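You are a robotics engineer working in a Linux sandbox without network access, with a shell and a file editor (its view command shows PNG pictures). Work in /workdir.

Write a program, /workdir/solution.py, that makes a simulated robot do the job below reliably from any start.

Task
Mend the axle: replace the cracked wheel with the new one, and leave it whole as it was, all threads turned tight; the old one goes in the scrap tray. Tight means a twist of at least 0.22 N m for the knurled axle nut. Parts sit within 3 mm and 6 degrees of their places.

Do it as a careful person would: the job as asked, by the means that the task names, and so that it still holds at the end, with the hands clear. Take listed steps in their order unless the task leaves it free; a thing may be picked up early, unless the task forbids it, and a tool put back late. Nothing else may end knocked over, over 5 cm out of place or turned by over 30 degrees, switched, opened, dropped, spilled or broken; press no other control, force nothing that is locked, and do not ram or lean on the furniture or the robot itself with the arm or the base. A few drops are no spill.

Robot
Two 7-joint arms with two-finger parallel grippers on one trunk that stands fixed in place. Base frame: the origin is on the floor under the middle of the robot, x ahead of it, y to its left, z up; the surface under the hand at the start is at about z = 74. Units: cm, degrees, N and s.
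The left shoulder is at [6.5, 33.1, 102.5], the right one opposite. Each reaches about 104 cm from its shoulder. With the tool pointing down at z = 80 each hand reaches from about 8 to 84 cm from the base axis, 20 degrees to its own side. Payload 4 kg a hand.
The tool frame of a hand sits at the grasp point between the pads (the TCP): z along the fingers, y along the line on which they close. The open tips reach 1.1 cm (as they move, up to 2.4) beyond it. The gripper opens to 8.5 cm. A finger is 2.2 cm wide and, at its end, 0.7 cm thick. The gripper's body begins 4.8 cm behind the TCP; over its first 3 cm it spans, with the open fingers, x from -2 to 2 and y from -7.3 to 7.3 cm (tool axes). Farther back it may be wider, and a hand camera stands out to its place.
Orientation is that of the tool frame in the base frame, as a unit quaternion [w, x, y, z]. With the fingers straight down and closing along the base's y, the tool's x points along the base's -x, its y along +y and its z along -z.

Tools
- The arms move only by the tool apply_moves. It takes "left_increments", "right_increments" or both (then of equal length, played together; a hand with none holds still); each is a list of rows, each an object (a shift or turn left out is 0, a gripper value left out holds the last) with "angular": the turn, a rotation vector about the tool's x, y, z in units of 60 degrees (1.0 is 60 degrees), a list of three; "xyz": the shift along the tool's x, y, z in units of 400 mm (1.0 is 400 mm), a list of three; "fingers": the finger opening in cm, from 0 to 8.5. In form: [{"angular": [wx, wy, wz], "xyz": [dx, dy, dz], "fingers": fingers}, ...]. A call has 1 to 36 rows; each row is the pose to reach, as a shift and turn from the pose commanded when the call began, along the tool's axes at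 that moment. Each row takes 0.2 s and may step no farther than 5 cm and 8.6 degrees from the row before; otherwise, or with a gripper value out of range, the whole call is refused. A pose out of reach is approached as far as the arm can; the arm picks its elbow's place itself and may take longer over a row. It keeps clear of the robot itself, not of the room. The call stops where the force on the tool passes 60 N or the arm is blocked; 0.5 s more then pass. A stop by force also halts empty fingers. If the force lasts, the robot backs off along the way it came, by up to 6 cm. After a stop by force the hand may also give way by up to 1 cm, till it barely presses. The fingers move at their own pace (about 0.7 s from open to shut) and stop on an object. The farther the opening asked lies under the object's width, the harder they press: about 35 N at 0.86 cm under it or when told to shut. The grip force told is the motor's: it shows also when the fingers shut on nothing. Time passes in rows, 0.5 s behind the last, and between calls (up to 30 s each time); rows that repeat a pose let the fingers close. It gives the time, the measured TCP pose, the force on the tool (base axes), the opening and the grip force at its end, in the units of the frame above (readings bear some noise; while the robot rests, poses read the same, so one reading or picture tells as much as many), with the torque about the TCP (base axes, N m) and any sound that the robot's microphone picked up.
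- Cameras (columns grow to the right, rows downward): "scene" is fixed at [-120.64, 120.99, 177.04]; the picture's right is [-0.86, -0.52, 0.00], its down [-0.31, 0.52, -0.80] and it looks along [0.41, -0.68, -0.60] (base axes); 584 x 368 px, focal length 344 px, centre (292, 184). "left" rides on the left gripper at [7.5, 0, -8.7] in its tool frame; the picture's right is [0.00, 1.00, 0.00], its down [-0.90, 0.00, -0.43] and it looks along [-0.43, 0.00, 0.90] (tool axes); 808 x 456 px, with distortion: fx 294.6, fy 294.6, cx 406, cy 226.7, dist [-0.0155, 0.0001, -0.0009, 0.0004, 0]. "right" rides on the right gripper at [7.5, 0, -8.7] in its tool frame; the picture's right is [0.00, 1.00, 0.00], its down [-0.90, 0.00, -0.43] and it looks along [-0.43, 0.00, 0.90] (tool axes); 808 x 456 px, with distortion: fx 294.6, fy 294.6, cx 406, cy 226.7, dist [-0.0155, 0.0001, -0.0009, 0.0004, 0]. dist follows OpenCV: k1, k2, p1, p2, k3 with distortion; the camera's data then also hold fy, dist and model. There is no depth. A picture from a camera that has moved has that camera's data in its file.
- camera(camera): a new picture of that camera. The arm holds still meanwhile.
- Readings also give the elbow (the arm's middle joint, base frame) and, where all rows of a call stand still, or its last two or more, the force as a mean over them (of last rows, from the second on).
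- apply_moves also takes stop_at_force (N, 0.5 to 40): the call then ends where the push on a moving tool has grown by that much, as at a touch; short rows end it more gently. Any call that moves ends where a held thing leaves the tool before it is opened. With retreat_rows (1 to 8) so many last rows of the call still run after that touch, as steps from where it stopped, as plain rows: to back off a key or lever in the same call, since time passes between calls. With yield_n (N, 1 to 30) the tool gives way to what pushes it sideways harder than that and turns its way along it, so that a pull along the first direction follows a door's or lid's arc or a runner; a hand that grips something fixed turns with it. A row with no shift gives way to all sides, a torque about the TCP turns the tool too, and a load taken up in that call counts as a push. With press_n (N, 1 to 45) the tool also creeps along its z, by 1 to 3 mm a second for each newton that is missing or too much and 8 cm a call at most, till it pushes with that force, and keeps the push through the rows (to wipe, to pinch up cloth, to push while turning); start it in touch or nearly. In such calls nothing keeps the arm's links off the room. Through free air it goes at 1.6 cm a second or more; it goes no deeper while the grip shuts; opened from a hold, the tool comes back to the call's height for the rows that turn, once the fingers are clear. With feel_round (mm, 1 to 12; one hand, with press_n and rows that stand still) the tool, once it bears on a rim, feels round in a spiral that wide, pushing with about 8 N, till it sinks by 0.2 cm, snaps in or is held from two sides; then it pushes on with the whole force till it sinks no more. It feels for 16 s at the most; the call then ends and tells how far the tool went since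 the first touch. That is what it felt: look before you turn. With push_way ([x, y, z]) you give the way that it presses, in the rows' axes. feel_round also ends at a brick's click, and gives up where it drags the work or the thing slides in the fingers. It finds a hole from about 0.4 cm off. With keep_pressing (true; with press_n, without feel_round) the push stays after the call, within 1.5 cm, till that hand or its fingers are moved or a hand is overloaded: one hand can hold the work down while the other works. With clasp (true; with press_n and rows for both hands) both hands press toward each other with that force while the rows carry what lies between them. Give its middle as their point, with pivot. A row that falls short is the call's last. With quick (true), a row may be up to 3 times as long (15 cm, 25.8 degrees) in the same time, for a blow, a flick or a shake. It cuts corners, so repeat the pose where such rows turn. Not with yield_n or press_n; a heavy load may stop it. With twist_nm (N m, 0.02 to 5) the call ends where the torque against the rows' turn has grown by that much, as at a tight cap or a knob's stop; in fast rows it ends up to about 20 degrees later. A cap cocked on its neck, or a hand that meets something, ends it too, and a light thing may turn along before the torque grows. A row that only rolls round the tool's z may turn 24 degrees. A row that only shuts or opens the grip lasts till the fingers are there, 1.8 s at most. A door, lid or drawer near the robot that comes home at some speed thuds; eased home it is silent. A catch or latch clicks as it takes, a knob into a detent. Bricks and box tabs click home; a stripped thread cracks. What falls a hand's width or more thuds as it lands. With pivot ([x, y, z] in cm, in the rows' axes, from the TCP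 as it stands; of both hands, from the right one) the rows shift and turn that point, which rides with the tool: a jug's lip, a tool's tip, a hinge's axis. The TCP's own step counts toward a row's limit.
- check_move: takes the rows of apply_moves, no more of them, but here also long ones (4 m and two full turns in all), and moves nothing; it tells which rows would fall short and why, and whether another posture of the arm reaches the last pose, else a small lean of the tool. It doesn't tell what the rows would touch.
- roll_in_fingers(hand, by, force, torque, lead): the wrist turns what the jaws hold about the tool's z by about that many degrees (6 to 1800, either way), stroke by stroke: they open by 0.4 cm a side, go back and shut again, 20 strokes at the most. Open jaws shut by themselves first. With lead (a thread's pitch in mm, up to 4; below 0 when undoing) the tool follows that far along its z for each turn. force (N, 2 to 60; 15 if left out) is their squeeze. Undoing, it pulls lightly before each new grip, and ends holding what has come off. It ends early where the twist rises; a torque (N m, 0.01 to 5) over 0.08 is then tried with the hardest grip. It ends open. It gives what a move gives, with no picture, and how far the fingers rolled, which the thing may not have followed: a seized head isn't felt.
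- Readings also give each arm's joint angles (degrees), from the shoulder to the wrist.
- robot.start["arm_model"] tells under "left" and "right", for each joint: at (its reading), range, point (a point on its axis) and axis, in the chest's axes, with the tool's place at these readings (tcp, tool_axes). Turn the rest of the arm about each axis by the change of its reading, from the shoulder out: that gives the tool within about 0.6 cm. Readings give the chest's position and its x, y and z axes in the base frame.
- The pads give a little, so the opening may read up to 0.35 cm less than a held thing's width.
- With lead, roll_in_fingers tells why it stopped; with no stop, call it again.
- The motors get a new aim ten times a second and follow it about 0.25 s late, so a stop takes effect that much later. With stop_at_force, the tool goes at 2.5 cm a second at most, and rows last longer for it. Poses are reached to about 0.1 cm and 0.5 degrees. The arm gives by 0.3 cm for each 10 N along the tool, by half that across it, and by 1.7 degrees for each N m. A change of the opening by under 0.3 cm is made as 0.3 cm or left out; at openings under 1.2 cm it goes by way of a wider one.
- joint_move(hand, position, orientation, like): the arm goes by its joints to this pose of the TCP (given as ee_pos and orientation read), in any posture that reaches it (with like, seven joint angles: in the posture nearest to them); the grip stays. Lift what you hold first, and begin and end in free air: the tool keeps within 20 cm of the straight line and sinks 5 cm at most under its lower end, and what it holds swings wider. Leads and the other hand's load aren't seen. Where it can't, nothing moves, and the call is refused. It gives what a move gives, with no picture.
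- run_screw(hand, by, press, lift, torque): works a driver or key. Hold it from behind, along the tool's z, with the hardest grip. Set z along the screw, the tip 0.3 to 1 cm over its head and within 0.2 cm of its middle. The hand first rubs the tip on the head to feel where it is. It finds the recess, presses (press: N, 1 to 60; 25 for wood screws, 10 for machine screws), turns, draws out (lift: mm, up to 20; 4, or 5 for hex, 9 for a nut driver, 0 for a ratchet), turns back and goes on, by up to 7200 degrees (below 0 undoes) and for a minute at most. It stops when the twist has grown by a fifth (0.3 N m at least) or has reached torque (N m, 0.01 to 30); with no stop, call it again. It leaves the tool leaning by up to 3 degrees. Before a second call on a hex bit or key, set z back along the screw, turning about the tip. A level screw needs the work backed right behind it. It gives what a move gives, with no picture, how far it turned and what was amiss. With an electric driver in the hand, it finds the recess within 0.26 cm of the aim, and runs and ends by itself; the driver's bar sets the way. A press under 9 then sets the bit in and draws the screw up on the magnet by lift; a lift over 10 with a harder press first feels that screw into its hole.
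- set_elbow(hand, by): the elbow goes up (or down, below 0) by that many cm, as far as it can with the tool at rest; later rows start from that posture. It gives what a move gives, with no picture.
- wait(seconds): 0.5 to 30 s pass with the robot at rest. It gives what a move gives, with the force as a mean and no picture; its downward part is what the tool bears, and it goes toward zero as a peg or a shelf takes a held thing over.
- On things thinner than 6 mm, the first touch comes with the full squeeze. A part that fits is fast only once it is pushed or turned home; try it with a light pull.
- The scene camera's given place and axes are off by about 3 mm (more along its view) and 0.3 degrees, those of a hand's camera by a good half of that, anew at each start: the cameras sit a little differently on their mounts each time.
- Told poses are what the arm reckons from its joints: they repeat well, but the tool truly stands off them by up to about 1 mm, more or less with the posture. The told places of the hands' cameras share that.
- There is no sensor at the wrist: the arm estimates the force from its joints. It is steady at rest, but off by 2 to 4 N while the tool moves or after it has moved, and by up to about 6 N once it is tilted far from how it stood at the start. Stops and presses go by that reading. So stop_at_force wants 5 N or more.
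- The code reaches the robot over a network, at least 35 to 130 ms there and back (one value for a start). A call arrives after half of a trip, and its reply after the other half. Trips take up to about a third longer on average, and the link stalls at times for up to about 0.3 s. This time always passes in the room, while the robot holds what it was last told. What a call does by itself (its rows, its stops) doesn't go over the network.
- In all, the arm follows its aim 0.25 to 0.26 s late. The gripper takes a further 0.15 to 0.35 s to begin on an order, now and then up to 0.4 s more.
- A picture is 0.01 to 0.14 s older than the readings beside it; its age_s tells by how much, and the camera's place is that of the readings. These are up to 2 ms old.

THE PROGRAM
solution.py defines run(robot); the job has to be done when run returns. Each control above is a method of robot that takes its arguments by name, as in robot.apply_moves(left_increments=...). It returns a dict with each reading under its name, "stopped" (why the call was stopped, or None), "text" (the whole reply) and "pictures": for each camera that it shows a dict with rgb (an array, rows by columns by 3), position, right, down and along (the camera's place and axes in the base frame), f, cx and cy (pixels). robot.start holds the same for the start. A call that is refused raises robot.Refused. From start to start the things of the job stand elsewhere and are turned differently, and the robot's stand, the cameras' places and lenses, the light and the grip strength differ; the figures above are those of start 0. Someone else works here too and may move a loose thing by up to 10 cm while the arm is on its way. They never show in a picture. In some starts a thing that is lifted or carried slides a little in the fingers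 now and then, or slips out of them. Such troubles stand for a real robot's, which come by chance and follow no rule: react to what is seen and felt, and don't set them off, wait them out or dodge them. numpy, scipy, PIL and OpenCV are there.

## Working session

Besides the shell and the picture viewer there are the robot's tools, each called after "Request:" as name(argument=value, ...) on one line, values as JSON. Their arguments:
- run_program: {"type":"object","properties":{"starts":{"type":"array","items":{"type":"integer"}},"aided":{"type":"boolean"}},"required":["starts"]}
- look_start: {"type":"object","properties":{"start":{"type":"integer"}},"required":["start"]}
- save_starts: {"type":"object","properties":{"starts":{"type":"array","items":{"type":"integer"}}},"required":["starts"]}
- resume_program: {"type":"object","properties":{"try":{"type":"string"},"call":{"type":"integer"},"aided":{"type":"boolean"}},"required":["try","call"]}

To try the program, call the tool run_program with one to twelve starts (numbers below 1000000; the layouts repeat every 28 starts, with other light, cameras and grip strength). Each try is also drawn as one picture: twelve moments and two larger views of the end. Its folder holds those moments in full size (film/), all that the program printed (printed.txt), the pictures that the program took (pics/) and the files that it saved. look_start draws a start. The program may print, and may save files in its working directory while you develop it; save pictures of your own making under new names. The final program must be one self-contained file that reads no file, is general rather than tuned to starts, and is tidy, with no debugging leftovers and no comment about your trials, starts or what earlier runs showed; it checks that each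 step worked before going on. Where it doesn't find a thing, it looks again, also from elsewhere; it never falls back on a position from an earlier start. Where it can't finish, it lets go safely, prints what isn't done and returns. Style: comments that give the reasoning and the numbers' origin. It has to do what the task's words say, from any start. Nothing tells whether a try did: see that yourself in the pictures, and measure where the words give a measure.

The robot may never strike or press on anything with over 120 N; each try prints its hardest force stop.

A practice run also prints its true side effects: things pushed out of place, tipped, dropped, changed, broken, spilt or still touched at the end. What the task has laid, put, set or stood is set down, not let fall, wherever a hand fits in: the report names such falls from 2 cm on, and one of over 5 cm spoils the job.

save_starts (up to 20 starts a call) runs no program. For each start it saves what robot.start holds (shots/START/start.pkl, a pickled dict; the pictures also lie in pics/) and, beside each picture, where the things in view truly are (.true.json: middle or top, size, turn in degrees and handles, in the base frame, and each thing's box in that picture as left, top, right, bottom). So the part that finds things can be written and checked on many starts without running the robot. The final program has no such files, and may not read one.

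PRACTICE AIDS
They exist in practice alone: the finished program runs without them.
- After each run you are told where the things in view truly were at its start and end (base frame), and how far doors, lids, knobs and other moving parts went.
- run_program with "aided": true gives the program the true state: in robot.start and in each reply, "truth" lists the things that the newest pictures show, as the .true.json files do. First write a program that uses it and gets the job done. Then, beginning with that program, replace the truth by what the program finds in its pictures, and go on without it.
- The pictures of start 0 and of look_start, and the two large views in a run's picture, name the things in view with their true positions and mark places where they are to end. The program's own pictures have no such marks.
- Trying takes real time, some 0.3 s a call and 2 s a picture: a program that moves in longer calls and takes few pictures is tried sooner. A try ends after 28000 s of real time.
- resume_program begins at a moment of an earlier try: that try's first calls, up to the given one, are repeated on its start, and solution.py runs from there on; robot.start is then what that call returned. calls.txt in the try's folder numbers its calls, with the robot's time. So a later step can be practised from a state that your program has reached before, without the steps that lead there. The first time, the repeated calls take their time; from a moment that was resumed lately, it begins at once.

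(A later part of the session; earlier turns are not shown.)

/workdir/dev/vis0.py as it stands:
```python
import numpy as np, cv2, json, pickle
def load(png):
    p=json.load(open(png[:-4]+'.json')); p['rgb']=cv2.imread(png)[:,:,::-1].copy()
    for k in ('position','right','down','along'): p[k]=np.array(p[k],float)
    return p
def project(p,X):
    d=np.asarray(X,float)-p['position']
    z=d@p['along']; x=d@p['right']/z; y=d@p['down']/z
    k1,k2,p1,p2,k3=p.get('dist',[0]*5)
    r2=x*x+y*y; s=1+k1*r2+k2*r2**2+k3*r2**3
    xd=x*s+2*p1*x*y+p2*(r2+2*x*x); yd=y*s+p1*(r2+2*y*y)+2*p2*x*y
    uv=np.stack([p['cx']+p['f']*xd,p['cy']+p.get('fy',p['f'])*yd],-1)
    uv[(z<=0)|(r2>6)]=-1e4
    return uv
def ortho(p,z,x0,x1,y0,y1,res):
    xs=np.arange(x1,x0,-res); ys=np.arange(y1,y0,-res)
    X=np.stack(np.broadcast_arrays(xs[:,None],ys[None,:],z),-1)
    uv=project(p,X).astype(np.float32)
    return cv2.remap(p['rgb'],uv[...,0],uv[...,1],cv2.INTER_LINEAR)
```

```bash
cd /workdir; sed -n 350,670p src/d_job.py; cat dev/harness.py dev/x_drops.py dev/s.sh dev/b.sh
```

```text
                guesses = (self.tumbled_sightings(view, part, last, 32, 8) if tumbled
                           else self.flat_sightings(view, part, 32))
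                _log('guesses',[(np.round(s.top,1).tolist(),s.axis.round(1).tolist(),round(s.quality,2)) for s in guesses])#DEV
                for guess in guesses:
                    # A good match gets a second chance.
                    chances = sum(guess.quality > level for level in (0.45, 0.7))
                    if sum(apart(guess.top, top) < 2 for top in refuted) < chances:
                        if self.confirm(part, guess):
                            return
                        refuted.append(guess.top)
                        break
        raise Halt(f"the {part.name} isn't to be seen")

    def locate(self, hand, part):
        """Hover over a part with open fingers. Tells whether it shows about where it was."""
        if self.on_axle(part.top):
            return self.look_on_axle(hand, part)
        hand.expect(part.kind)
        for _ in range(3):
            self.travel(hand, part.top + HOVER * UP)
            self.view = hand.look()
            found = self.flat_sightings(self.view, part, 12)
            if not found:
                break
            moved = apart(found[0].top, part.top)
            part.top, part.axis = found[0].top, found[0].axis
            if moved < 1.5:
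                return True
        part.tried.append(hand.axes)
        return False

    # ------------------------------------------------------------ handling parts

    def grip(self, hand, part):
        """Lower the open fingers round a part and shut them."""
        top = part.top.copy()
        part.tried.append(hand.axes)
        for _ in range(3):
            if hand.feel_to(top, 8.0, 0.5) > 0.5:
                raise Setback("something is in the fingers' way")
            hand.settle(top)
            hand.shut()
            error = hand.opening - part.kind.width
            if abs(error) < 0.3:
                hand.holding = True
                part.tried.clear()
                return
            hand.release()
            if part.kind is not WASHER:
                break
            # The washer is 5 mm thin: too wide is the hub under it, too narrow is above it.
            top[2] += 0.12 * np.sign(error)
        raise Setback("the fingers missed it")

    def take(self, hand, part):
        """Take a part that the hand has just looked at, and lift it off the axle if it is on it."""
        if not self.on_axle(part.top):
            self.grip(hand, part)
            return
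        self.travel(hand, self.over_axle(part.kind), hand.facing(self.axle, STROKE * (part.kind is NUT)))
        self.grip(hand, part)
        if part.kind is NUT:
            self.undo_nut(hand, part)
        elif hand.feel_to(point(hand.top, CRUISE + part.kind.height), 15.0, 0.5) > 1.0:
            raise Setback("it jams on the axle")

    def set_down(self, hand, part, floor):
        """Lower the held part straight onto a floor and let go of it."""
        # Aiming 2 mm low makes sure of the touch; a part that has slid touches early.
        if hand.feel_to(point(hand.top, floor + part.kind.height - 0.2), step=0.4) > 1.5:
            self.blocked.append(hand.top)
            raise Setback("something lies under it")
        part.top, part.axis = point(hand.top, floor + part.kind.height), UP
        # Half a turn takes two steps; after the first the part lies on its side.
        part.astray = abs(hand.lean - np.clip(hand.lean, *LEAN_RANGE)) > 60
        hand.release()

    def park(self, hand, part):
        self.travel(hand, point(self.free_place(hand, part), BENCH + HOVER + part.kind.height))
        self.set_down(hand, part, BENCH)

    def odd_grips(self, hand, part):
        """Ways to take a part that lies badly: cost, TCP, axes, opening and upright lean."""
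        kind = part.kind
        # A spacer or a washer has no top; a wheel is taken by the end that shows.
        ends = (part.axis,) if kind in (NUT, WHEEL) else (part.axis, -part.axis)
        deepest = part.middle + (kind.height / 2 - kind.bite) * (part.axis if kind is WHEEL else UP)
        ahead = azimuth_of(part.top - hand.shoulder)
        for play in (1.6, 0.8):
            shape = hand_shape(kind.width + play)
            for aside, lean, end in product(range(-105, 106, 15), (*LEAN_RANGE, 0, 20, LEAN), ends):
                axes = attitude(ahead + aside, lean)
                # The pads square up a part that is a little askew between them.
                askew = np.degrees(np.arcsin(abs(axes[:, 1] @ end)))
                upright = lean + np.degrees(np.arctan2(end @ heading(ahead + aside), end[2]))
                if askew > 20 or (kind is WHEEL and not -5 < upright < LEAN + 5):
                    continue
                unrighted = abs(upright - np.clip(upright, *LEAN_RANGE))
                repeats = sum(np.linalg.norm(rotation_between(axes, old)) < 25 for old in part.tried)
                for along in np.linspace(-1.0, 1.0, 5):
                    position = deepest - axes @ (along, 0.0, TIP_REACH)
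                    lift = max(0.0, self.intrusion(shape, position, axes, part))
                    if lift < 0.35 * kind.bite and not hand.overreach(position, axes).any():
                        cost = (3 * lift / kind.bite + abs(along + lean / 50) + (1.6 - play)
                                + abs(aside) / 60 + abs(lean) / 100 + askew / 8 + unrighted / 10
                                + 3 * repeats)
                        yield cost, position + lift * UP, axes, kind.width + play, upright, end

    def retrieve(self, part):
        """Take a part from where the usual grip won't do, and lay it down in the open."""
        for hand in sorted((self.left, self.right), key=lambda hand: apart(hand.shoulder, part.top)):
            self.travel(hand, point(part.top[:2] - (10, 0), CRUISE + WHEEL.height))
            hand.expect(part.kind)
            for cost, position, axes, gap, lean, end in sorted(self.odd_grips(hand, part),
                                                               key=lambda grip: grip[0])[:40]:
                if hand.reaches([(hand.aloft(position, axes), axes), (position, axes)]):
                    _log('odd grip',hand.side,round(cost,2),position.round(2),axes[:,2].round(2),axes[:,1].round(2),gap,round(lean))#DEV
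                    part.top, part.axis = part.middle + end * part.kind.height / 2, end
                    hand.hold, hand.gap, hand.lean = axes.T @ (part.top - position), gap, lean
                    self.travel(hand, part.top + HOVER * UP, axes)
                    part.astray = True
                    self.grip(hand, part)
                    if hand.feel_to(hand.top + HOVER * UP, 15.0, 0.5) > 1.0:
                        raise Setback("it is caught under something")
                    self.park(hand, part)
                    hand.rest()
                    return
        raise Halt(f"neither hand can get at the {part.name}")

    def scrap(self, hand, part):
        """Set the held wheel down in the tray."""
        # Sideways first and then ahead, since the leaflet stands behind the axle.
        corner = (min(self.axle[0], self.tray.middle[0]), self.tray.middle[1])
        self.travel(hand, point(corner, BENCH + HOVER + WHEEL.height))
        # Just over the rim, the tray shows all round the wheel; from higher up, more of the bench.
        height = low = TRAY_RIM + WHEEL.height + 1.5
        for _ in range(5):
            hand.bring(point(self.tray.middle, height), hand.facing(self.tray.middle))
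            view = hand.look()
            hand.gauge(view)
            tray = find_tray(view, self.tray.middle, 14 + height - low, cover=hand.top)
            _log('tray',tray)#DEV
            if tray is None:
                height += 4
                continue
            moved, self.tray = apart(tray.middle, self.tray.middle), tray
            if moved < 3 and height == low:
                hand.bring(point(tray.middle, low), hand.facing(tray.middle))
                self.set_down(hand, part, TRAY_FLOOR)
                return
            height = low
        raise Halt("the tray isn't to be seen")

    def thread_on(self, hand, part):
        """Slide the held part down the axle onto its seat, or the nut onto the thread's start."""
        kind = part.kind
        rest = part.seat + (THREAD_LENGTH if kind is NUT else 0.0)
        above = point(self.axle, AXLE_TIP + kind.height + 0.6)
        self.travel(hand, self.over_axle(kind))
        for _ in range(3):
            hand.gauge(hand.look())
            hand.bring(above, hand.facing(self.axle))
            hand.settle(above)
            left = hand.feel_to(point(hand.top, rest - 0.2), step=0.4 if kind.lean else 0.2)
            if left > 0.5:
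                hand.play([row()] * 2, press_n=8, feel_round=3, push_way=list(hand.axes.T @ -UP))
                left = hand.feel_to(point(hand.top, rest - 0.2), step=0.3)
            if left < 0.5:
                part.top, part.axis = point(self.axle, rest), UP
                return
            hand.feel_to(point(hand.top, CRUISE + kind.height), 15.0)
        raise Setback("it doesn't go onto the axle")

    def mount(self, hand, part):
        self.thread_on(hand, part)
        if part.kind is NUT:
            self.tighten_nut(hand, part)
        hand.release()

    def let_go(self, part):
        """After a setback: end with empty fingers, clear of everything."""
        hand = self.working
        if hand.holding and self.on_axle(hand.top) and hand.top[2] < AXLE_TIP + part.kind.height:
            hand.feel_to(point(hand.top, part.seat))
            part.top, part.axis = point(self.axle, hand.top[2]), UP
        elif hand.holding:
            self.park(hand, part)
        hand.release()
        hand.rise()

    def move(self, hand, part, deliver, arrived):
        """Take a part and deliver it, until a look shows that it has arrived."""
        self.moving, upset = part, False
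        # Two rounds do when all goes well; a fall costs up to five more.
        for _ in range(20):
            try:
                if upset:
                    self.let_go(part)
                    upset = False
                if hand.wound:
                    hand.rest()
                hovering = not part.astray and self.locate(hand, part)
                if not hovering:
                    self.search(part)
                    self.working.rest()
                if arrived(part):
                    return
                if not self.handy(hand, part):
                    self.retrieve(part)
                elif hovering:
                    self.take(hand, part)
                    deliver(hand, part)
            except Setback as setback:
                print(f"{part.name}: {setback}")
                upset = True
                if isinstance(setback, Slip):
                    part.top, part.astray = self.working.top, True
        raise Halt(f"the {part.name} couldn't be put in its place")

    # ------------------------------------------------------------ the nut

    def undo_nut(self, hand, nut):
        """Unscrew the gripped nut and lift it off the axle."""
        self.tight = False
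        to_rise = nut.seat + THREAD_LENGTH - nut.top[2]
        lead = PITCH * 2 * STROKE / 360
        # Its height is known to a millimetre only, so the pulls begin one stroke late.
        for stroke in range(int(to_rise / lead) + 6):
            hand.holding = False
            if stroke:
                hand.roll(2 * STROKE, fingers=hand.gap - 0.6)
            hand.roll(-2 * STROKE, fingers=0.0, lead=-lead if stroke * lead < to_rise else 0.0)
            hand.holding = stroke * lead > to_rise
            if hand.holding and hand.feel_to(point(hand.top, CRUISE + NUT.height), 8.0, 0.15) < 0.5:
                return
        hand.holding = False
        raise Setback("it doesn't come off the thread")

    def twist(self, hand):
        """The torque that the nut bears while the hardest grip slips round it."""
        # One reading is off by 0.1 N m, and after a fast turn the pads have already relaxed.
        # So many short nudges are averaged, less the same nudges with open fingers.
        means = []
        for fingers in (0.0, hand.gap):
            hand.play([row(fingers=fingers)])
            torques = []
            for _ in range(7):
                hand.play([row(swing=(0, 0, 3))])
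                torques.append(hand.torque[2])
            means.append(np.mean(torques[1:]))
        hand.roll(-42.0, hand.gap)
        return float(means[0] - means[1])

    def tighten_nut(self, hand, nut):
        """Screw the nut down from the thread's start and turn it tight."""
        hand.holding = False
        lead = PITCH * 2 * STROKE / 360
        hand.roll(STROKE, fingers=0.0, lead=lead / 2)
        hand.release()
        top = nut.top - lead / 2 * UP
        hand.expect(NUT)
        hand.settle(top)
        for stroke in range(int(THREAD_LENGTH / lead) + 1):
            hand.roll(-2 * STROKE, fingers=hand.gap - 0.6)
            hand.roll(2 * STROKE, fingers=0.0, lead=lead if top[2] - stroke * lead > nut.seat else 0.0)
        hand.roll(-STROKE, fingers=hand.gap - 0.6)
        for _ in range(4):
            twist = self.twist(hand)
            print(f"nut: twist {twist:.2f} N m")
            self.tight = twist >= TIGHT
            if self.tight:
                return
            hand.roll(-STROKE, fingers=hand.gap - 0.6)
            hand.roll(2 * STROKE, fingers=0.0)
            hand.roll(-STROKE, fingers=hand.gap - 0.6)

    # ------------------------------------------------------------ all in order

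    def mend(self):
        self.survey()
        self.calibrate()
        near = self.nearest_hand(self.axle)
        removed = []
        for part in self.stack[:1:-1]:
            if part.kind is WHEEL and self.locate(near, part) and wear(self.view, part.top) > 0:
                break
            self.move(near, part, self.park, self.parked)
            removed.append(part)
        else:
            raise Halt("neither of the wheels within reach looks cracked")
        self.to_do.pop(0)
        self.move(self.right, part, self.scrap, self.scrapped)
        self.to_do.pop(0)
        self.spare.seat = part.seat
        self.move(self.left, self.spare, self.mount, self.seated)
        self.to_do.pop(0)
        for part in reversed(removed):
            self.move(near, part, self.mount, self.seated)
        self.to_do.pop(0)
        if not self.tight:
            raise Halt(f"the nut is down, but its twist reads under {TIGHT} N m")


def run(robot):
    job = Job(robot)
    trouble = (Halt, Setback, robot.Refused)
    try:
        job.mend()
        print("The axle is mended.")
    except trouble as reason:
        print(f"Stopped, since {reason}. Not done: {'; '.join(job.to_do)}.")
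    try:
        if job.working.holding:
            job.let_go(job.moving)
        for hand in (job.left, job.right):
            hand.rest()
    except trouble as reason:
        print(f"The hands aren't clear, since {reason}.")

# ---- development harness
import time as _time, pickle as _pickle, traceback as _tb
class _Guard(BaseException): pass
class _Proxy:
    def __init__(s,r):
        s.r=r; s.start=r.start; s.Refused=r.Refused; s.n=0; s.t0=_time.time(); s.last=r.start
    def __getattr__(s,name):
        f=getattr(s.r,name)
        def call(**kw):
            s.n+=1
            if s.n>900: raise _Guard('call guard')
            rep=f(**kw); s.last=rep
            if name=='camera':
                p=dict(rep['pictures'][kw['camera']]); p['rgb']=cv2.imencode('.png',np.asarray(p['rgb'],np.uint8))[1]
                _pickle.dump((p,rep.get('truth')),open('v%03d.pkl'%s.n,'wb'))
            if name=='camera': _log('  #%d pic %s'%(s.n,kw['camera']),_tr(rep))
            elif name in('apply_moves','wait','joint_move'):
                h='left' if 'left_increments' in kw else 'right' if 'right_increments' in kw else kw.get('hand') or s.h
                s.h=h
                rows=kw.get(h+'_increments',[])
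                opts={k:v for k,v in kw.items() if 'increments' not in k and k not in('position','orientation','like')}
                _log('  #%d t%.0f %s n%d %s'%(s.n,rep['clock'],h[0],len(rows),opts or ''),rep[h+'_ee_pos'],'F',rep[h+'_ft_force'],'T',rep[h+'_torque'],'w',rep[h+'_gripper_width'],'g',rep[h+'_grip_force'],'J',[int(j) for j in rep[h+'_joint angles']],'STOP '+rep['stopped'] if rep['stopped'] else '',*_extra(rep),'@@',_tr(rep))
            return rep
        return call
_LOG=[]
def _log(*a): _LOG.append(' '.join(str(x) for x in a))
_print=print
def print(*a): _log(*a); _print(*a)
def _extra(rep):
    return [l for l in rep['text'].split('\n') if l and not l.startswith(('left','right','chest','clock','truth','stopped in'))]
def _tr(rep):
    return ' | '.join('%s %s t%s'%(o['name'].split()[-1] if 'cracked' not in o['name'] else 'CR',o.get('centre',o.get('top')),o.get('tilt')) for o in rep.get('truth',[]) if any(k in o['name'] for k in('nut','washer','spacer','wheel','tray')))
_run=run
def run(robot):
    p=_Proxy(robot)
    try: _run(p)
    except BaseException:
        print(_tb.format_exc())
    _print('calls',p.n,'real %.0f'%(_time.time()-p.t0))
    open('log.txt','w').write('\n'.join(_LOG)+'\n')

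# ---- experiment: let parts fall on purpose, to exercise the recovery
PLAN=(3,3,2,3)
def run(robot):
    job=Job(robot); job.survey(); job.calibrate()
    rng=np.random.default_rng(int(abs(job.spare.top[0]*1000+job.spare.top[1]*77))%100000)
    hand=job.nearest_hand(job.axle)
    def drop(hand,part):
        place=job.free_place(hand,part); over=job.over_axle(part.kind)
        job.travel(hand,over)
        u=rng.random(); tilt=rng.uniform(0,10)*rng.choice([-1,1])
        if u<0.15:
            mode='tip'; hand.bring(over+np.append(rng.normal(0,0.3,2),0),hand.axes@turn('y',tilt*0.5))
            hand.holding=False; hand.release()
        else:
            if u<0.8:
                mode='path'; a=over.copy(); b=point(place,over[2]); j=rng.integers(0,4)
                if rng.random()<0.5: a,b=b,a; j=rng.integers(1,6)
            else:
                mode='vert'; a=point(place,over[2]); b=point(place,BENCH+part.kind.height+4); j=rng.integers(0,4)
            hand.bring(a,hand.facing(a)@turn('y',tilt))
            sh=hand.axes.T@(b-hand.top); n=12; t=np.arange(1,n+1)/n
            hand.holding=False
            hand.play([row(sh*s,**({'fingers':hand.gap+1} if i>=j else {})) for i,s in enumerate(t*t*(3-2*t)) if i<j+6])
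        print('DROP',part.name,mode,hand.top.round(1))
        hand.holding=True; hand.shut()
    try:
      for part,N in zip(job.stack[:2:-1],PLAN):
        for k in range(N):
            todo=[1]
            def deliver(h,p):
                if todo: todo.pop(); drop(h,p)
                else: job.park(h,p)
            job.move(hand,part,deliver,lambda p: not todo and job.parked(p))
            print('  recovered',robot.n)
            if robot.n>750: return
        job.move(hand,part,job.park,job.parked)
    except Halt as e: print('HALT',e)
#!/bin/bash
# story of a run: notes and the truth of one part at each picture
python3 - "$@" <<'P'
import sys,re
d=sys.argv[1]; key=sys.argv[2]; a=int(sys.argv[3]) if len(sys.argv)>3 else 0; b=int(sys.argv[4]) if len(sys.argv)>4 else 9999
mv=len(sys.argv)>5
n=0; last=None; out=[]
for l in open(d+'/log.txt'):
    l=l.rstrip(); m=re.match(r'  #(\d+) ',l)
    if m: n=int(m[1])
    if not a<=n<=b: continue
    if m:
        t=' '.join(x.strip() for x in re.split(r'@@| \| |pic \w+',l)[1:] if x.strip().startswith(key))
        if ' pic ' in l: out.append('#%d pic %s'%(n,t if t!=last else '=')); last=t
        elif mv or 'STOP' in l: out.append(re.sub(r' T \[[^]]*\]','',l.split('@@')[0])[:190])
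    else:
        l=re.sub(r'np.float\d+|array|[()]','',l); l=re.sub(r' +',' ',l).replace(', ',' ')
        if out and out[-1].startswith('#') and ' :: ' not in out[-1]: out[-1]+=' :: '+l[:150]
        else: out.append('   '+l[:150])
print('\n'.join(out))
P
#!/bin/bash
# notes only (no moves); pictures as numbers
grep -vE '^  #[0-9]+ t' $1/log.txt | sed -E 's/^  (#[0-9]+ pic [a-z]+).*/\1/' | sed 's/np.float64//g; s/np.float32//g; s/array//g' | awk '/^#/{p=$1;next}{print p" "$0;p=""}' | cut -c1-${W:-200}
```

```bash
cd /workdir; python3 dev/t_margin.py runs/023* 2>&1 | tail -40; grep -h refused runs/023*/log.txt | head; ls runs/023_start1 | head -20
```

```text
023_start2 84 top wheel there [(0.96, 0.45), (0.92, 0.42), (0.98, 0.41)]
023_start2 103 upper spacer there [(0.52, 0.74), (0.59, 0.72), (0.7, 0.69)]
023_start2 119 middle wheel there [(1.25, 0.47), (1.32, 0.46), (1.42, 0.45)]
023_start2 120 middle wheel there [(1.32, 0.46), (1.13, 0.45), (1.38, 0.45)]
023_start2 150 new wheel there [(-0.03, 0.88), (-0.02, 0.88), (-0.04, 0.87)]
023_start2 167 upper spacer there [(0.7, 0.73), (0.82, 0.67), (3.31, 0.59)]
023_start2 180 upper spacer there [(1.47, 0.62), (1.66, 0.59), (2.66, 0.59)]
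023_start2 194 upper spacer there [(0.65, 0.79), (0.78, 0.74), (1.47, 0.66)]
023_start2 207 upper spacer there [(0.65, 0.74), (0.73, 0.73), (0.49, 0.6)]
023_start2 219 upper spacer there [(0.71, 0.76), (0.79, 0.75), (1.51, 0.6)]
023_start2 235 upper spacer there [(0.7, 0.73), (0.82, 0.7), (1.54, 0.58)]
023_start2 248 upper spacer there [(0.58, 0.8), (0.68, 0.79), (0.54, 0.73)]
023_start2 262 top wheel there [(0.98, 0.49), (1.0, 0.48), (0.95, 0.47)]
023_start2 276 washer there [(0.11, 0.85), (0.12, 0.84), (0.24, 0.81)]
023_start2 335 nut there [(0.12, 0.89), (0.12, 0.89), (0.14, 0.76)]
023_start26 25 nut there [(0.1, 0.96), (0.05, 0.85), (0.28, 0.63)]
023_start26 63 washer there [(0.11, 0.91), (0.09, 0.88), (0.19, 0.81)]
023_start26 75 top wheel there [(-0.09, 0.98), (-0.09, 0.98), (-0.1, 0.98)]
023_start26 77 top wheel there [(-0.13, 0.98), (-0.12, 0.98), (-0.12, 0.98)]
023_start26 91 upper spacer there [(0.16, 0.82), (0.09, 0.8), (1.13, 0.59)]
023_start26 107 middle wheel there [(-0.1, 0.9), (-0.09, 0.9), (-0.12, 0.9)]
023_start26 108 middle wheel there [(-0.11, 0.93), (-0.1, 0.93), (-0.09, 0.92)]
023_start26 137 new wheel there [(-0.27, 0.95), (-0.27, 0.95), (-0.26, 0.95)]
023_start26 154 upper spacer there [(0.29, 0.88), (0.24, 0.86), (0.14, 0.83)]
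023_start26 169 top wheel there [(-0.11, 0.97), (-0.12, 0.96), (-0.1, 0.96)]
023_start26 183 washer there [(0.17, 0.77), (0.07, 0.77), (0.23, 0.69)]
023_start26 244 nut there [(0.02, 0.94), (0.08, 0.8), (0.29, 0.52)]
023_start9 25 nut there [(0.1, 0.99), (0.1, 0.95), (0.29, 0.7)]
023_start9 64 washer there [(0.12, 0.93), (0.14, 0.89), (0.11, 0.89)]
023_start9 86 top wheel there [(-0.16, 1.0), (-0.15, 1.0), (-0.14, 1.0)]
023_start9 87 top wheel there [(-0.16, 1.0), (-0.16, 1.0), (-0.15, 1.0)]
023_start9 99 upper spacer there [(0.38, 0.81), (0.28, 0.8), (0.52, 0.79)]
023_start9 115 middle wheel there [(-0.18, 0.95), (-0.19, 0.95), (-0.16, 0.95)]
023_start9 116 middle wheel there [(-0.18, 0.95), (-0.15, 0.95), (-0.18, 0.95)]
023_start9 150 new wheel there [(-0.26, 0.97), (-0.25, 0.97), (-0.24, 0.97)]
023_start9 173 upper spacer there [(0.5, 0.85), (0.23, 0.81), (0.3, 0.81)]
023_start9 187 upper spacer there [(0.68, 0.87), (0.53, 0.87), (0.48, 0.86)]
023_start9 204 top wheel there [(-0.15, 0.99), (-0.15, 0.99), (-0.13, 0.99)]
023_start9 219 washer there [(-0.04, 0.84), (0.05, 0.8), (0.16, 0.73)]
023_start9 280 nut there [(0.06, 0.91), (0.09, 0.78), (0.24, 0.66)]
calls.txt
film
film.png
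log.txt
pics
printed.txt
solution.py
v005.pkl
v006.pkl
v009.pkl
v013.pkl
v015.pkl
v018.pkl
v021.pkl
v024.pkl
v060.pkl
v063.pkl
v073.pkl
v076.pkl
v077.pkl
```

```bash
cd /workdir; for r in runs/023*; do echo == $r; grep -vE '^  #' $r/log.txt | grep -E '^(gauge)' | sed 's/np.float64//g' | cut -c1-160; done
```

```text
== runs/023_start1
gauge [ 67.35 -23.13  82.7 ] [([67.37, -23.05, 82.67], 0.96, 0.4), ([67.37, -23.05, 82.66], 0.96, 0.5)]
gauge [ 65.12  12.06 101.26] [([65.14, 12.07, 101.26], 0.96, 1.0), ([65.43, 12.0, 101.27], 0.63, 4.2)]
gauge [65.14 11.99 98.87] [([65.15, 12.01, 98.9], 0.97, 0.1), ([65.19, 12.06, 98.45], 0.86, 0.1), ([65.01, 12.56, 98.36], 0.59, 0.0)]
gauge [ 65.07  12.1  101.22] [([65.13, 12.18, 100.57], 0.96, 0.7), ([64.91, 12.19, 101.29], 0.59, 1.0)]
gauge [65.05 11.97 97.21] [([65.09, 11.98, 97.22], 0.95, 1.1), ([64.82, 12.08, 96.77], 0.84, 1.9), ([66.04, 11.62, 96.74], 0.61, 0.4), ([65.75, 11.02, 97.2], 0.
gauge [65.07 12.16 98.31] [([65.11, 12.22, 98.31], 0.94, 1.0), ([64.87, 12.3, 97.97], 0.93, 3.4)]
== runs/023_start15
gauge [ 60.79 -32.1   82.62] [([60.84, -32.11, 82.69], 0.95, 1.0), ([60.91, -32.12, 82.33], 0.85, 1.4)]
gauge [ 60.07  -3.02 101.11] [([60.1, -3.04, 101.07], 0.98, 0.7), ([60.34, -3.05, 100.83], 0.58, 1.9)]
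gauge [60.03 -2.86 99.01] [([60.0, -2.87, 99.03], 1.0, 0.1), ([60.02, -2.81, 98.58], 0.8, 0.2), ([59.51, -2.66, 98.49], 0.56, 0.1)]
gauge [ 60.01  -2.87 101.17] [([60.03, -2.86, 101.15], 0.94, 0.8), ([60.35, -2.78, 101.08], 0.57, 4.4)]
gauge [60.05 -3.02 97.1 ] [([60.07, -3.03, 97.12], 0.99, 0.5), ([59.77, -3.14, 96.69], 0.87, 2.2), ([59.8, -2.03, 97.08], 0.57, 0.7)]
gauge [60.11 -3.   98.26] [([60.09, -3.03, 98.29], 0.91, 0.5), ([59.72, -3.14, 97.83], 0.8, 2.6)]
== runs/023_start19
gauge [ 67.31 -20.47  82.69] [([67.4, -20.46, 82.64], 0.98, 0.8), ([67.43, -20.47, 82.54], 0.9, 0.7)]
gauge [ 60.01   6.94 100.95] [([60.02, 6.89, 100.88], 0.97, 0.7), ([60.11, 6.9, 100.48], 0.82, 1.8)]
gauge [60.04  6.99 99.04] [([60.06, 7.01, 99.06], 0.95, 0.0), ([60.11, 7.04, 98.57], 0.84, 0.1), ([60.3, 7.51, 98.54], 0.6, 0.1), ([59.92, 7.46, 99.04], 0.58, 0
gauge [ 60.07   6.97 101.08] [([60.01, 6.98, 100.98], 0.95, 0.2), ([60.09, 6.98, 100.67], 0.84, 1.1)]
gauge [59.99  7.   97.28] [([60.05, 6.97, 97.28], 0.93, 1.3), ([59.81, 7.08, 96.83], 0.76, 1.2), ([61.05, 6.21, 97.28], 0.55, 0.1)]
gauge [60.08  7.02 98.34] [([60.01, 7.02, 98.36], 0.99, 1.7), ([59.77, 7.14, 98.02], 0.98, 4.3), ([60.76, 6.02, 98.33], 0.68, 0.5), ([61.39, 6.33, 97.8], 0.65, 
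== runs/023_start2
gauge [ 88.07 -27.25  82.62] [([87.96, -27.2, 82.67], 0.96, 0.4), ([88.19, -27.2, 82.41], 0.59, 1.6)]
gauge [ 65.22  -8.01 101.19] [([65.2, -7.95, 101.21], 0.97, 0.6), ([65.43, -7.98, 100.93], 0.6, 1.3)]
gauge [65.05 -8.03 98.98] [([65.09, -7.98, 99.01], 0.9, 0.1), ([65.14, -7.96, 98.57], 0.78, 0.2), ([65.62, -8.02, 98.97], 0.57, 0.0)]
gauge [64.99 -7.97 99.05] [([65.05, -7.95, 98.55], 0.96, 0.1), ([65.02, -7.98, 98.93], 0.74, 0.1), ([64.9, -7.44, 98.55], 0.63, 0.0), ([65.52, -8.04, 99.04], 0.
gauge [64.94 -7.97 99.02] [([64.95, -7.95, 98.58], 0.91, 0.1), ([64.92, -7.98, 98.95], 0.86, 0.0), ([65.42, -7.92, 98.5], 0.61, 0.1), ([64.82, -7.45, 98.51], 0.
gauge [65.05 -7.95 99.  ] [([65.05, -7.94, 98.48], 0.92, 0.0), ([65.02, -7.98, 98.88], 0.77, 0.2), ([64.92, -7.43, 98.5], 0.58, 0.0), ([64.95, -7.47, 98.99], 0.
gauge [65.07 -7.96 98.99] [([65.12, -7.97, 98.47], 0.92, 0.1), ([65.08, -8.0, 98.88], 0.76, 0.2), ([64.99, -7.43, 98.49], 0.59, 0.1)]
gauge [65.09 -8.01 98.95] [([65.05, -7.97, 98.49], 0.92, 0.0), ([65.02, -7.99, 98.86], 0.78, 0.1), ([64.92, -7.44, 98.45], 0.61, 0.0), ([65.42, -8.27, 98.46], 0
gauge [65.04 -7.93 98.92] [([65.12, -7.88, 98.48], 0.92, 0.0), ([65.08, -7.91, 98.86], 0.85, 0.1), ([65.0, -7.39, 98.42], 0.67, 0.0), ([65.58, -7.92, 98.93], 0.
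gauge [ 64.98  -8.02 101.19] [([65.08, -8.01, 101.13], 0.97, 0.2), ([65.15, -7.98, 100.78], 0.88, 1.7)]
gauge [65.02 -7.86 97.29] [([64.99, -7.86, 97.34], 0.96, 1.6), ([64.65, -8.03, 96.86], 0.8, 1.9), ([65.67, -7.39, 96.8], 0.59, 0.3)]
gauge [65.04 -7.9  98.31] [([64.88, -7.97, 98.32], 0.94, 0.1), ([64.62, -8.13, 97.89], 0.88, 2.5), ([66.43, -7.36, 97.8], 0.62, 0.3)]
== runs/023_start26
gauge [ 73.98 -29.97  82.61] [([73.99, -30.01, 82.57], 0.96, 0.4), ([74.05, -30.02, 82.36], 0.86, 0.3)]
gauge [ 59.89  -3.   101.18] [([59.88, -3.0, 101.19], 0.95, 0.3), ([60.15, -3.07, 101.03], 0.57, 3.5)]
gauge [60.08 -3.05 98.86] [([60.08, -3.06, 98.88], 0.9, 0.0), ([60.12, -3.03, 98.43], 0.77, 0.0), ([59.81, -2.62, 98.35], 0.65, 0.0), ([60.54, -3.02, 98.87], 0.
gauge [ 59.94  -2.88 101.14] [([60.02, -2.89, 101.04], 0.97, 0.1), ([60.09, -2.85, 100.67], 0.86, 1.6)]
gauge [60.01 -3.   97.23] [([59.96, -3.01, 97.28], 0.95, 1.3), ([59.67, -3.24, 96.8], 0.85, 2.3), ([60.6, -2.42, 96.73], 0.62, 0.2)]
gauge [60.04 -2.98 98.28] [([59.92, -3.11, 98.29], 0.98, 0.8), ([59.64, -3.31, 97.84], 0.81, 2.3), ([60.68, -2.61, 97.8], 0.6, 0.6)]
== runs/023_start9
gauge [ 67.41 -38.78  82.64] [([67.36, -38.71, 82.54], 0.97, 0.2), ([67.39, -38.72, 82.43], 0.91, 0.2)]
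gauge [ 59.86 -12.98 101.16] [([59.8, -12.87, 101.05], 0.96, 1.0), ([59.89, -12.9, 100.71], 0.89, 2.1)]
gauge [ 59.91 -12.9   98.97] [([59.93, -12.9, 98.97], 0.96, 0.1), ([59.97, -12.86, 98.56], 0.82, 0.2), ([60.4, -12.7, 98.46], 0.66, 0.0)]
gauge [ 59.98 -12.96  99.02] [([59.92, -12.95, 98.59], 0.92, 0.1), ([59.88, -12.97, 98.95], 0.89, 0.1), ([60.26, -12.68, 99.02], 0.56, 0.1)]
gauge [ 60.01 -12.8  101.09] [([59.99, -12.82, 100.98], 0.98, 0.5), ([60.09, -12.82, 100.65], 0.85, 1.4)]
gauge [ 59.93 -13.01  97.18] [([59.99, -13.01, 97.24], 0.96, 1.9), ([59.65, -13.11, 96.79], 0.85, 2.4), ([60.38, -12.17, 96.69], 0.6, 0.6), ([60.63, -12.06, 97.
gauge [ 59.97 -12.87  98.42] [([59.84, -12.93, 98.43], 0.91, 0.8), ([59.52, -12.98, 97.97], 0.82, 1.8)]
```

```bash
cd /workdir; W=220 dev/b.sh runs/023_start2 | head -90
```

```text
#6 survey [([65.2, -7.7, 93.0], 0.95), ([65.3, -8.0, 93.1], 0.85), ([69.3, 26.2, 78.4], 0.8), ([69.0, 26.2, 78.4], 0.66)] Tray(middle=([ 88.1, -27.3]), yaw=0)
#9 sight [([65.16, -8.03, 93.06], 1.0)]
#13 sight [([65.21, -7.75, 92.77], 0.98)]
#16 sight [([64.94, -8.11, 92.75], 1.0)]
#19 sight [([64.94, -7.8, 92.71], 0.99)]
#22 sight [([65.23, -7.91, 92.77], 0.99)]
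 calib [ 6.5046e+01 -7.9540e+00  3.6000e-02  1.8600e-01 -4.6000e-01] [-0.   -0.   -0.01  0.    0.    0.03 -0.    0.   -0.02]
 trim left [-0.02 -0.04 -0.19]
 trim right [ 0.13  0.19 -0.45]
#25 axle fits [([0.05, -0.03, 0.09], 0.97), ([0.02, -0.01, 0.08], 0.92), ([0.02, -0.01, 0.32], 0.61), ([-0.0, 0.0, 0.63], 0.4)]
 on axle nut (([65.09, -7.98, 95.39]), 0.97, 1.9)
 nut: it slipped out of the fingers
#58 flat nut [([51.69, -21.09, 75.6], 1.0, 0.0), ([51.71, -21.08, 75.6], 1.0, 0.0), ([51.71, -21.08, 75.6], 1.0, 0.0), ([51.71, -21.08, 75.6], 1.0, 0.0), ([51.71, -21.08, 75.6], 1.0, 0.0), ([51.7, -21.08, 75.6], 1.0, 0.0
 guesses [([51.7, -21.1, 75.6], [-0.0, 0.0, 1.0], 1.0), ([51.7, -21.1, 75.6], [-0.0, 0.0, 1.0], 1.0), ([51.7, -21.1, 75.6], [-0.0, 0.0, 1.0], 1.0), ([51.7, -21.1, 75.6], [-0.0, 0.0, 1.0], 1.0), ([51.7, -21.1, 75.6], [-0.
#60 confirm [ 51.7 -21.1  75.6] [-0.  0.  1.] 1.0 -> [([51.55, -21.2, 76.01], [-0.07, -0.11, 0.99], 1.0), ([51.55, -21.19, 76.28], [-0.03, -0.01, 1.0], 1.0), ([51.55, -21.18, 76.04], [-0.07, 0.14, 0.99], 1.0)]
#64 agreed [ 51.5  -21.1   75.89] [-0.04 -0.05  1.  ] 1.0 level [ 51.57 -21.15  75.6 ] 1.0
 boss [1.9 2.5]
 boss [1.2 1.6]
#69 axle fits [([0.02, -0.02, 0.11], 0.92), ([-0.02, -0.01, 0.17], 0.91), ([0.02, -0.02, 0.07], 0.91), ([-0.0, 0.01, 0.27], 0.75)]
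 on axle washer (([65.06, -7.97, 93.81]), 0.92, 0.8)
#80 flat washer [([40.15, -11.99, 74.51], 0.94, 0.1), ([41.21, -11.69, 74.5], 0.58, 0.0)]
#83 axle fits [([-0.0, 0.05, 0.05], 0.98), ([-0.0, 0.05, 0.06], 0.98), ([-0.0, 0.05, 0.06], 0.98), ([-0.0, 0.05, 0.05], 0.98)]
 on axle top wheel (([65.04, -7.9 , 93.25]), 0.98, 0.2)
 wear 0.49 0.4
#84 axle fits [([0.01, 0.03, 0.05], 0.99), ([0.01, 0.03, 0.06], 0.99), ([0.01, 0.03, 0.05], 0.98), ([0.01, 0.03, 0.06], 0.98)]
 on axle top wheel (([65.06, -7.93, 93.25]), 0.99, 0.2)
 top wheel: it slipped out of the fingers
#93 flat top wheel [([57.49, -39.93, 78.68], 1.0, 0.3)]
 guesses [([57.5, -39.9, 78.7], [-0.0, 0.0, 1.0], 1.0)]
#95 confirm [ 57.5 -39.9  78.7] [-0.  0.  1.] 1.0 -> [([57.45, -40.02, 78.6], [-0.01, 0.01, 1.0], 0.96)]
#98 agreed [ 57.41 -39.96  78.56] [-0.01 -0.01  1.  ] 0.89 level [ 57.44 -39.99  78.4 ] 0.89
#103 axle fits [([-0.02, 0.02, 0.35], 0.83), ([-0.01, 0.02, 0.32], 0.83), ([0.01, 0.03, 0.23], 0.79), ([-0.02, 0.01, 1.32], 0.59)]
 on axle upper spacer (([65.03, -7.93, 89.15]), 0.83, 0.8)
#116 flat upper spacer [([42.19, 2.11, 76.2], 0.77, 0.0)]
#119 axle fits [([0.02, 0.02, 0.08], 0.94), ([0.01, 0.02, 0.08], 0.94), ([0.01, 0.01, 0.18], 0.94), ([0.01, 0.03, 0.07], 0.94)]
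 on axle middle wheel (([65.06, -7.93, 86.68]), 0.94, 1.6)
 wear 0.19 0.83
#120 axle fits [([0.01, 0.04, 0.08], 0.94), ([0.02, 0.04, 0.05], 0.94), ([0.01, 0.04, 0.06], 0.94), ([0.01, 0.01, 0.18], 0.94)]
 on axle middle wheel (([65.06, -7.92, 86.68]), 0.94, 1.4)
#129 gauge [ 88.07 -27.25  82.62] [([87.96, -27.2, 82.67], 0.96, 0.4), ([88.19, -27.2, 82.41], 0.59, 1.6)]
 tray Tray(middle=([ 88.7, -27.6]), yaw=0)
#134 flat middle wheel [([88.83, -27.48, 78.76], 0.91, 0.9)]
#140 flat new wheel [([68.87, 26.05, 78.43], 1.0, 0.6)]
#145 gauge [ 65.22  -8.01 101.19] [([65.2, -7.95, 101.21], 0.97, 0.6), ([65.43, -7.98, 100.93], 0.6, 1.3)]
#150 axle fits [([0.0, -0.02, 0.16], 0.85), ([0.03, 0.02, 0.07], 0.82), ([0.03, 0.02, 0.08], 0.81), ([0.03, 0.02, 0.09], 0.81)]
 on axle new wheel (([65.05, -7.97, 86.76]), 0.85, 1.3)
#155 flat upper spacer [([42.18, 2.12, 76.2], 0.76, 0.0)]
#160 gauge [65.05 -8.03 98.98] [([65.09, -7.98, 99.01], 0.9, 0.1), ([65.14, -7.96, 98.57], 0.78, 0.2), ([65.62, -8.02, 98.97], 0.57, 0.0)]
#167 axle fits [([-0.05, 0.04, 0.57], 0.91), ([-0.04, 0.04, 0.5], 0.9), ([-0.02, 0.05, 0.43], 0.87), ([0.01, 0.05, 0.29], 0.85)]
 on axle upper spacer (([65.  , -7.92, 89.37]), 0.91, 0.8)
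#172 gauge [64.99 -7.97 99.05] [([65.05, -7.95, 98.55], 0.96, 0.1), ([65.02, -7.98, 98.93], 0.74, 0.1), ([64.9, -7.44, 98.55], 0.63, 0.0), ([65.52, -8.04, 99.04], 0.6, 0.0), ([64.95, -7.43, 99.04], 0.58, 0.0), ([65.48, -
#180 axle fits [([-0.06, 0.06, 0.42], 0.88), ([-0.05, 0.07, 0.36], 0.87), ([-0.02, 0.07, 0.23], 0.84), ([-0.06, 0.05, 0.62], 0.7)]
 on axle upper spacer (([64.99, -7.89, 89.22]), 0.88, 1.0)
#187 gauge [64.94 -7.97 99.02] [([64.95, -7.95, 98.58], 0.91, 0.1), ([64.92, -7.98, 98.95], 0.86, 0.0), ([65.42, -7.92, 98.5], 0.61, 0.1), ([64.82, -7.45, 98.51], 0.61, 0.0), ([65.43, -7.93, 99.02], 0.58, 0.1), ([64.86, 
#194 axle fits [([-0.05, 0.03, 0.57], 0.88), ([-0.01, 0.04, 0.33], 0.88), ([-0.03, 0.03, 0.4], 0.86), ([-0.0, 0.05, 0.29], 0.86)]
 on axle upper spacer (([64.99, -7.92, 89.37]), 0.88, 1.0)
#201 gauge [65.05 -7.95 99.  ] [([65.05, -7.94, 98.48], 0.92, 0.0), ([65.02, -7.98, 98.88], 0.77, 0.2), ([64.92, -7.43, 98.5], 0.58, 0.0), ([64.95, -7.47, 98.99], 0.56, 0.0)]
#207 axle fits [([-0.04, 0.01, 0.53], 0.88), ([-0.02, 0.02, 0.43], 0.85), ([0.01, 0.02, 0.32], 0.83), ([0.01, 0.02, 0.27], 0.83)]
 on axle upper spacer (([65.01, -7.94, 89.33]), 0.88, 0.7)
#213 gauge [65.07 -7.96 98.99] [([65.12, -7.97, 98.47], 0.92, 0.1), ([65.08, -8.0, 98.88], 0.76, 0.2), ([64.99, -7.43, 98.49], 0.59, 0.1)]
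#219 axle fits [([-0.03, 0.03, 0.46], 0.88), ([-0.04, 0.02, 0.56], 0.86), ([-0.01, 0.03, 0.39], 0.85), ([0.01, 0.03, 0.3], 0.83)]
 on axle upper spacer (([65.02, -7.93, 89.26]), 0.88, 0.5)
#227 gauge [65.09 -8.01 98.95] [([65.05, -7.97, 98.49], 0.92, 0.0), ([65.02, -7.99, 98.86], 0.78, 0.1), ([64.92, -7.44, 98.45], 0.61, 0.0), ([65.42, -8.27, 98.46], 0.57, 0.0), ([65.25, -8.49, 98.93], 0.56, 0.1)]
#235 axle fits [([-0.01, 0.05, 0.42], 0.86), ([0.0, 0.06, 0.35], 0.86), ([-0.03, 0.05, 0.47], 0.85), ([-0.04, 0.05, 0.52], 0.83)]
 on axle upper spacer (([65.03, -7.9 , 89.22]), 0.86, 0.2)
#242 gauge [65.04 -7.93 98.92] [([65.12, -7.88, 98.48], 0.92, 0.0), ([65.08, -7.91, 98.86], 0.85, 0.1), ([65.0, -7.39, 98.42], 0.67, 0.0), ([65.58, -7.92, 98.93], 0.61, 0.1), ([65.0, -7.41, 98.92], 0.6, 0.0)]
#248 axle fits [([0.0, 0.02, 0.27], 0.88), ([-0.01, 0.02, 0.33], 0.88), ([-0.03, 0.01, 0.38], 0.87), ([-0.04, 0.01, 0.62], 0.67)]
 on axle upper spacer (([65.05, -7.93, 89.07]), 0.88, 0.4)
#252 flat top wheel [([57.34, -40.05, 78.46], 0.99, 0.5)]
#257 gauge [ 64.98  -8.02 101.19] [([65.08, -8.01, 101.13], 0.97, 0.2), ([65.15, -7.98, 100.78], 0.88, 1.7)]
#262 axle fits [([0.04, 0.04, 0.06], 0.98), ([0.04, 0.04, 0.05], 0.98), ([0.03, 0.04, 0.06], 0.98), ([0.04, 0.04, 0.06], 0.98)]
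 on axle top wheel (([65.08, -7.92, 93.26]), 0.98, 0.4)
#265 flat washer [([40.13, -11.99, 74.51], 0.93, 0.1), ([41.06, -11.42, 74.5], 0.62, 0.0), ([41.2, -12.35, 74.5], 0.59, 0.0)]
#270 gauge [65.02 -7.86 97.29] [([64.99, -7.86, 97.34], 0.96, 1.6), ([64.65, -8.03, 96.86], 0.8, 1.9), ([65.67, -7.39, 96.8], 0.59, 0.3)]
#276 axle fits [([-0.01, -0.01, 0.14], 0.9), ([0.0, -0.01, 0.23], 0.84), ([0.04, -0.0, 0.08], 0.82), ([0.02, 0.0, 0.31], 0.71)]
 on axle washer (([65.03, -7.97, 93.84]), 0.9, 1.4)
#280 flat nut [([51.5, -21.22, 75.61], 0.88, 0.1), ([53.47, -22.09, 75.6], 0.62, 0.0)]
#285 gauge [65.04 -7.9  98.31] [([64.88, -7.97, 98.32], 0.94, 0.1), ([64.62, -8.13, 97.89], 0.88, 2.5), ([66.43, -7.36, 97.8], 0.62, 0.3)]
 nut: twist 0.47 N m
#335 axle fits [([0.04, -0.01, 0.03], 0.9), ([0.01, -0.0, 0.03], 0.89), ([0.02, -0.01, 0.26], 0.56), ([0.02, -0.02, 0.68], 0.49)]
 on axle nut (([65.08, -7.96, 95.33]), 0.9, 2.0)
 The axle is mended.
```

```bash
cd /workdir; for r in runs/023*; do echo == $r; grep -E '^(calib|trim|sight)' $r/log.txt | sed 's/np.float64//g' | cut -c1-200; done; cat dev/ov.py dev/t_margin.py
```

```text
== runs/023_start1
sight [([64.93, 11.93, 93.04], 1.0)]
sight [([65.08, 11.86, 93.24], 1.0)]
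sight [([65.23, 12.14, 93.15], 1.0)]
sight [([65.1, 11.86, 93.15], 1.0)]
sight [([64.88, 12.06, 93.17], 1.0)]
calib [ 6.5065e+01  1.2038e+01 -9.9000e-02 -1.5900e-01 -4.2000e-02] [-0.   -0.    0.01  0.   -0.    0.01 -0.    0.   -0.02]
trim right [ 0.22 -0.07 -0.03]
trim left [-0.04 -0.18  0.02]
== runs/023_start15
sight [([60.22, -3.12, 93.13], 1.0)]
sight [([59.77, -3.16, 92.99], 1.0)]
sight [([60.33, -3.01, 93.15], 1.0)]
sight [([59.86, -3.26, 93.15], 1.0)]
sight [([59.8, -2.69, 93.16], 1.0)]
calib [ 6.0015e+01 -2.9570e+00  2.8800e-01 -1.7600e-01 -4.5000e-02] [ 0.01  0.    0.01 -0.01  0.01  0.   -0.   -0.01 -0.01]
trim left [-0.15 -0.1  -0.21]
trim right [ 0.34 -0.16 -0.  ]
== runs/023_start19
sight [([60.07, 7.07, 93.13], 1.0)]
sight [([59.84, 6.87, 93.17], 0.98)]
sight [([60.12, 6.98, 93.18], 1.0)]
sight [([59.89, 6.9, 93.18], 0.99)]
sight [([59.86, 7.15, 93.17], 1.0)]
calib [ 5.9967e+01  7.0240e+00  1.7000e-02 -1.5300e-01 -2.6000e-02] [-0.    0.01 -0.   -0.01 -0.01 -0.    0.01  0.    0.01]
trim right [-0.05  0.01 -0.12]
trim left [ 0.11 -0.17  0.04]
== runs/023_start2
sight [([65.16, -8.03, 93.06], 1.0)]
sight [([65.21, -7.75, 92.77], 0.98)]
sight [([64.94, -8.11, 92.75], 1.0)]
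sight [([64.94, -7.8, 92.71], 0.99)]
sight [([65.23, -7.91, 92.77], 0.99)]
calib [ 6.5046e+01 -7.9540e+00  3.6000e-02  1.8600e-01 -4.6000e-01] [-0.   -0.   -0.01  0.    0.    0.03 -0.    0.   -0.02]
trim left [-0.02 -0.04 -0.19]
trim right [ 0.13  0.19 -0.45]
== runs/023_start26
sight [([60.02, -2.97, 92.82], 1.0)]
sight [([59.93, -2.81, 93.07], 1.0)]
sight [([59.96, -3.14, 93.1], 1.0)]
sight [([59.89, -2.88, 93.13], 0.98)]
sight [([60.17, -2.9, 93.08], 1.0)]
calib [60.019 -2.983  0.063  0.158 -0.096] [ 0.   -0.    0.    0.    0.   -0.03 -0.   -0.    0.03]
trim left [ 0.24  0.01 -0.3 ]
trim right [ 0.13  0.19 -0.06]
== runs/023_start9
sight [([60.16, -12.95, 92.87], 1.0)]
sight [([60.22, -13.02, 93.05], 1.0)]
sight [([59.9, -12.73, 92.9], 1.0)]
sight [([60.13, -12.95, 92.9], 1.0)]
sight [([59.83, -13.11, 92.89], 1.0)]
calib [ 59.933 -12.926  -0.176  -0.096  -0.303] [-0.    0.   -0.    0.   -0.01 -0.01  0.    0.    0.01]
trim left [ 0.03  0.05 -0.4 ]
trim right [-0.14 -0.1  -0.29]
import sys,time,pickle; sys.path.insert(0,'/workdir/dev')
_log=lambda *a:print(*a) if a[0] in ("boss",) else None
exec("".join(open("/workdir/src/"+f).read() for f in ("a_parts.py","b_vision.py","c_hand.py","d_job.py")))
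from vis0 import load
from tile import tile
def axes_of(p):
    s,c=0.4308,0.9024
    x=-c*p['down']-s*p['along']; z=-s*p['down']+c*p['along']
    return np.stack([x,p['right'],z],1)
def view(f,opening=8.5):
    p=load(f); return View(p,axes_of(p),opening)
def tcp(v): return v.origin-v.tool_axes@CAMERA_MOUNT
def draw(v,kind,S,size=240,zoom=None,centre=None):
    c=v.project((S[0].top if S else centre)[None])[0]
    d=np.linalg.norm((S[0].top if S else centre)-v.origin)
    half=max(20,int(kind.radius*1.5/d*295))
    z=size/half
    M=np.array([[z,0,size-z*c[0]],[0,z,size-z*c[1]]])
    im=cv2.warpAffine(np.ascontiguousarray(v.picture['rgb'][:,:,::-1]),M,(2*size,2*size),flags=cv2.INTER_CUBIC)
    im=(255*(im/255.)**0.7).astype(np.uint8)
    for k,s in enumerate(S[:1]):
        for r,dd,_ in kind.rings:
            P=circle(s.top,s.axis,r,dd); sh=v.shows(P)
            for q,o in zip(v.project(P),sh):
                q=M@[q[0],q[1],1]
                cv2.circle(im,(int(round(q[0])),int(round(q[1]))),1,(0,0,255) if o else (255,0,0),-1)
    if S: cv2.putText(im,'%.2f %s t%.1f'%(S[0].quality,np.round(S[0].top,2),tilt_of(S[0].axis)),(2,14),0,0.5,(0,255,0),1)
    return im

def P(run,n,opening=5.6):
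    p,t=pickle.load(open(f'/workdir/runs/{run}/v{n:03d}.pkl','rb')); p['rgb']=cv2.imdecode(p['rgb'],-1)
    for k in ('position','right','down','along'): p[k]=np.array(p[k],float)
    v=View(p,axes_of(p),opening); v.truth=t; return v
"""Qualities of on-axle fits for present and absent parts, over saved pictures."""
import sys,glob,re; sys.path.insert(0,'/workdir/dev')
from ov import *
for run in sys.argv[1:]:
  run=run.rstrip('/').split('/')[-1]; n=0; L=open(f'/workdir/runs/{run}/log.txt').read().split('\n')
  for i,l in enumerate(L):
    m=re.match(r'  #(\d+) pic',l)
    if m: n=int(m[1])
    if l.startswith('on axle'):
        name=l[8:].split(' (')[0].replace(' None',''); kind=dict(STACK).get(name,WHEEL)
        seat=dict(zip([k for k,_ in STACK],COLLAR+np.cumsum([k.height for _,k in STACK]))).get(name,86.6)
        v=P(run,n,kind.width+1.6); ax=[o for o in v.truth if o['name']=='wheel' and abs(o['centre'][2]-77.8)<.1]
        if not ax: continue
        top=sightings(v,RIM,point(ax[0]['centre'],93.2),2,slack=1)
        if top and kind.lean==0: v.origin+=point(ax[0]['centre'],93.2)-top[0].top
        lo=point(ax[0]['centre'],seat)
        F=[fit_rings(v,kind,point(lo,z),(.07,.07,.5),2.) for z in np.arange(seat,AXLE_TIP+kind.height+.1,.3 if kind.lean else .2)]
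        F.sort(key=lambda s:-s.quality)
        print(run,n,name,'ABSENT' if 'None' in l else 'there',[(round(float(s.top[2]-seat),2),round(s.quality,2)) for s in F[:3]])
```

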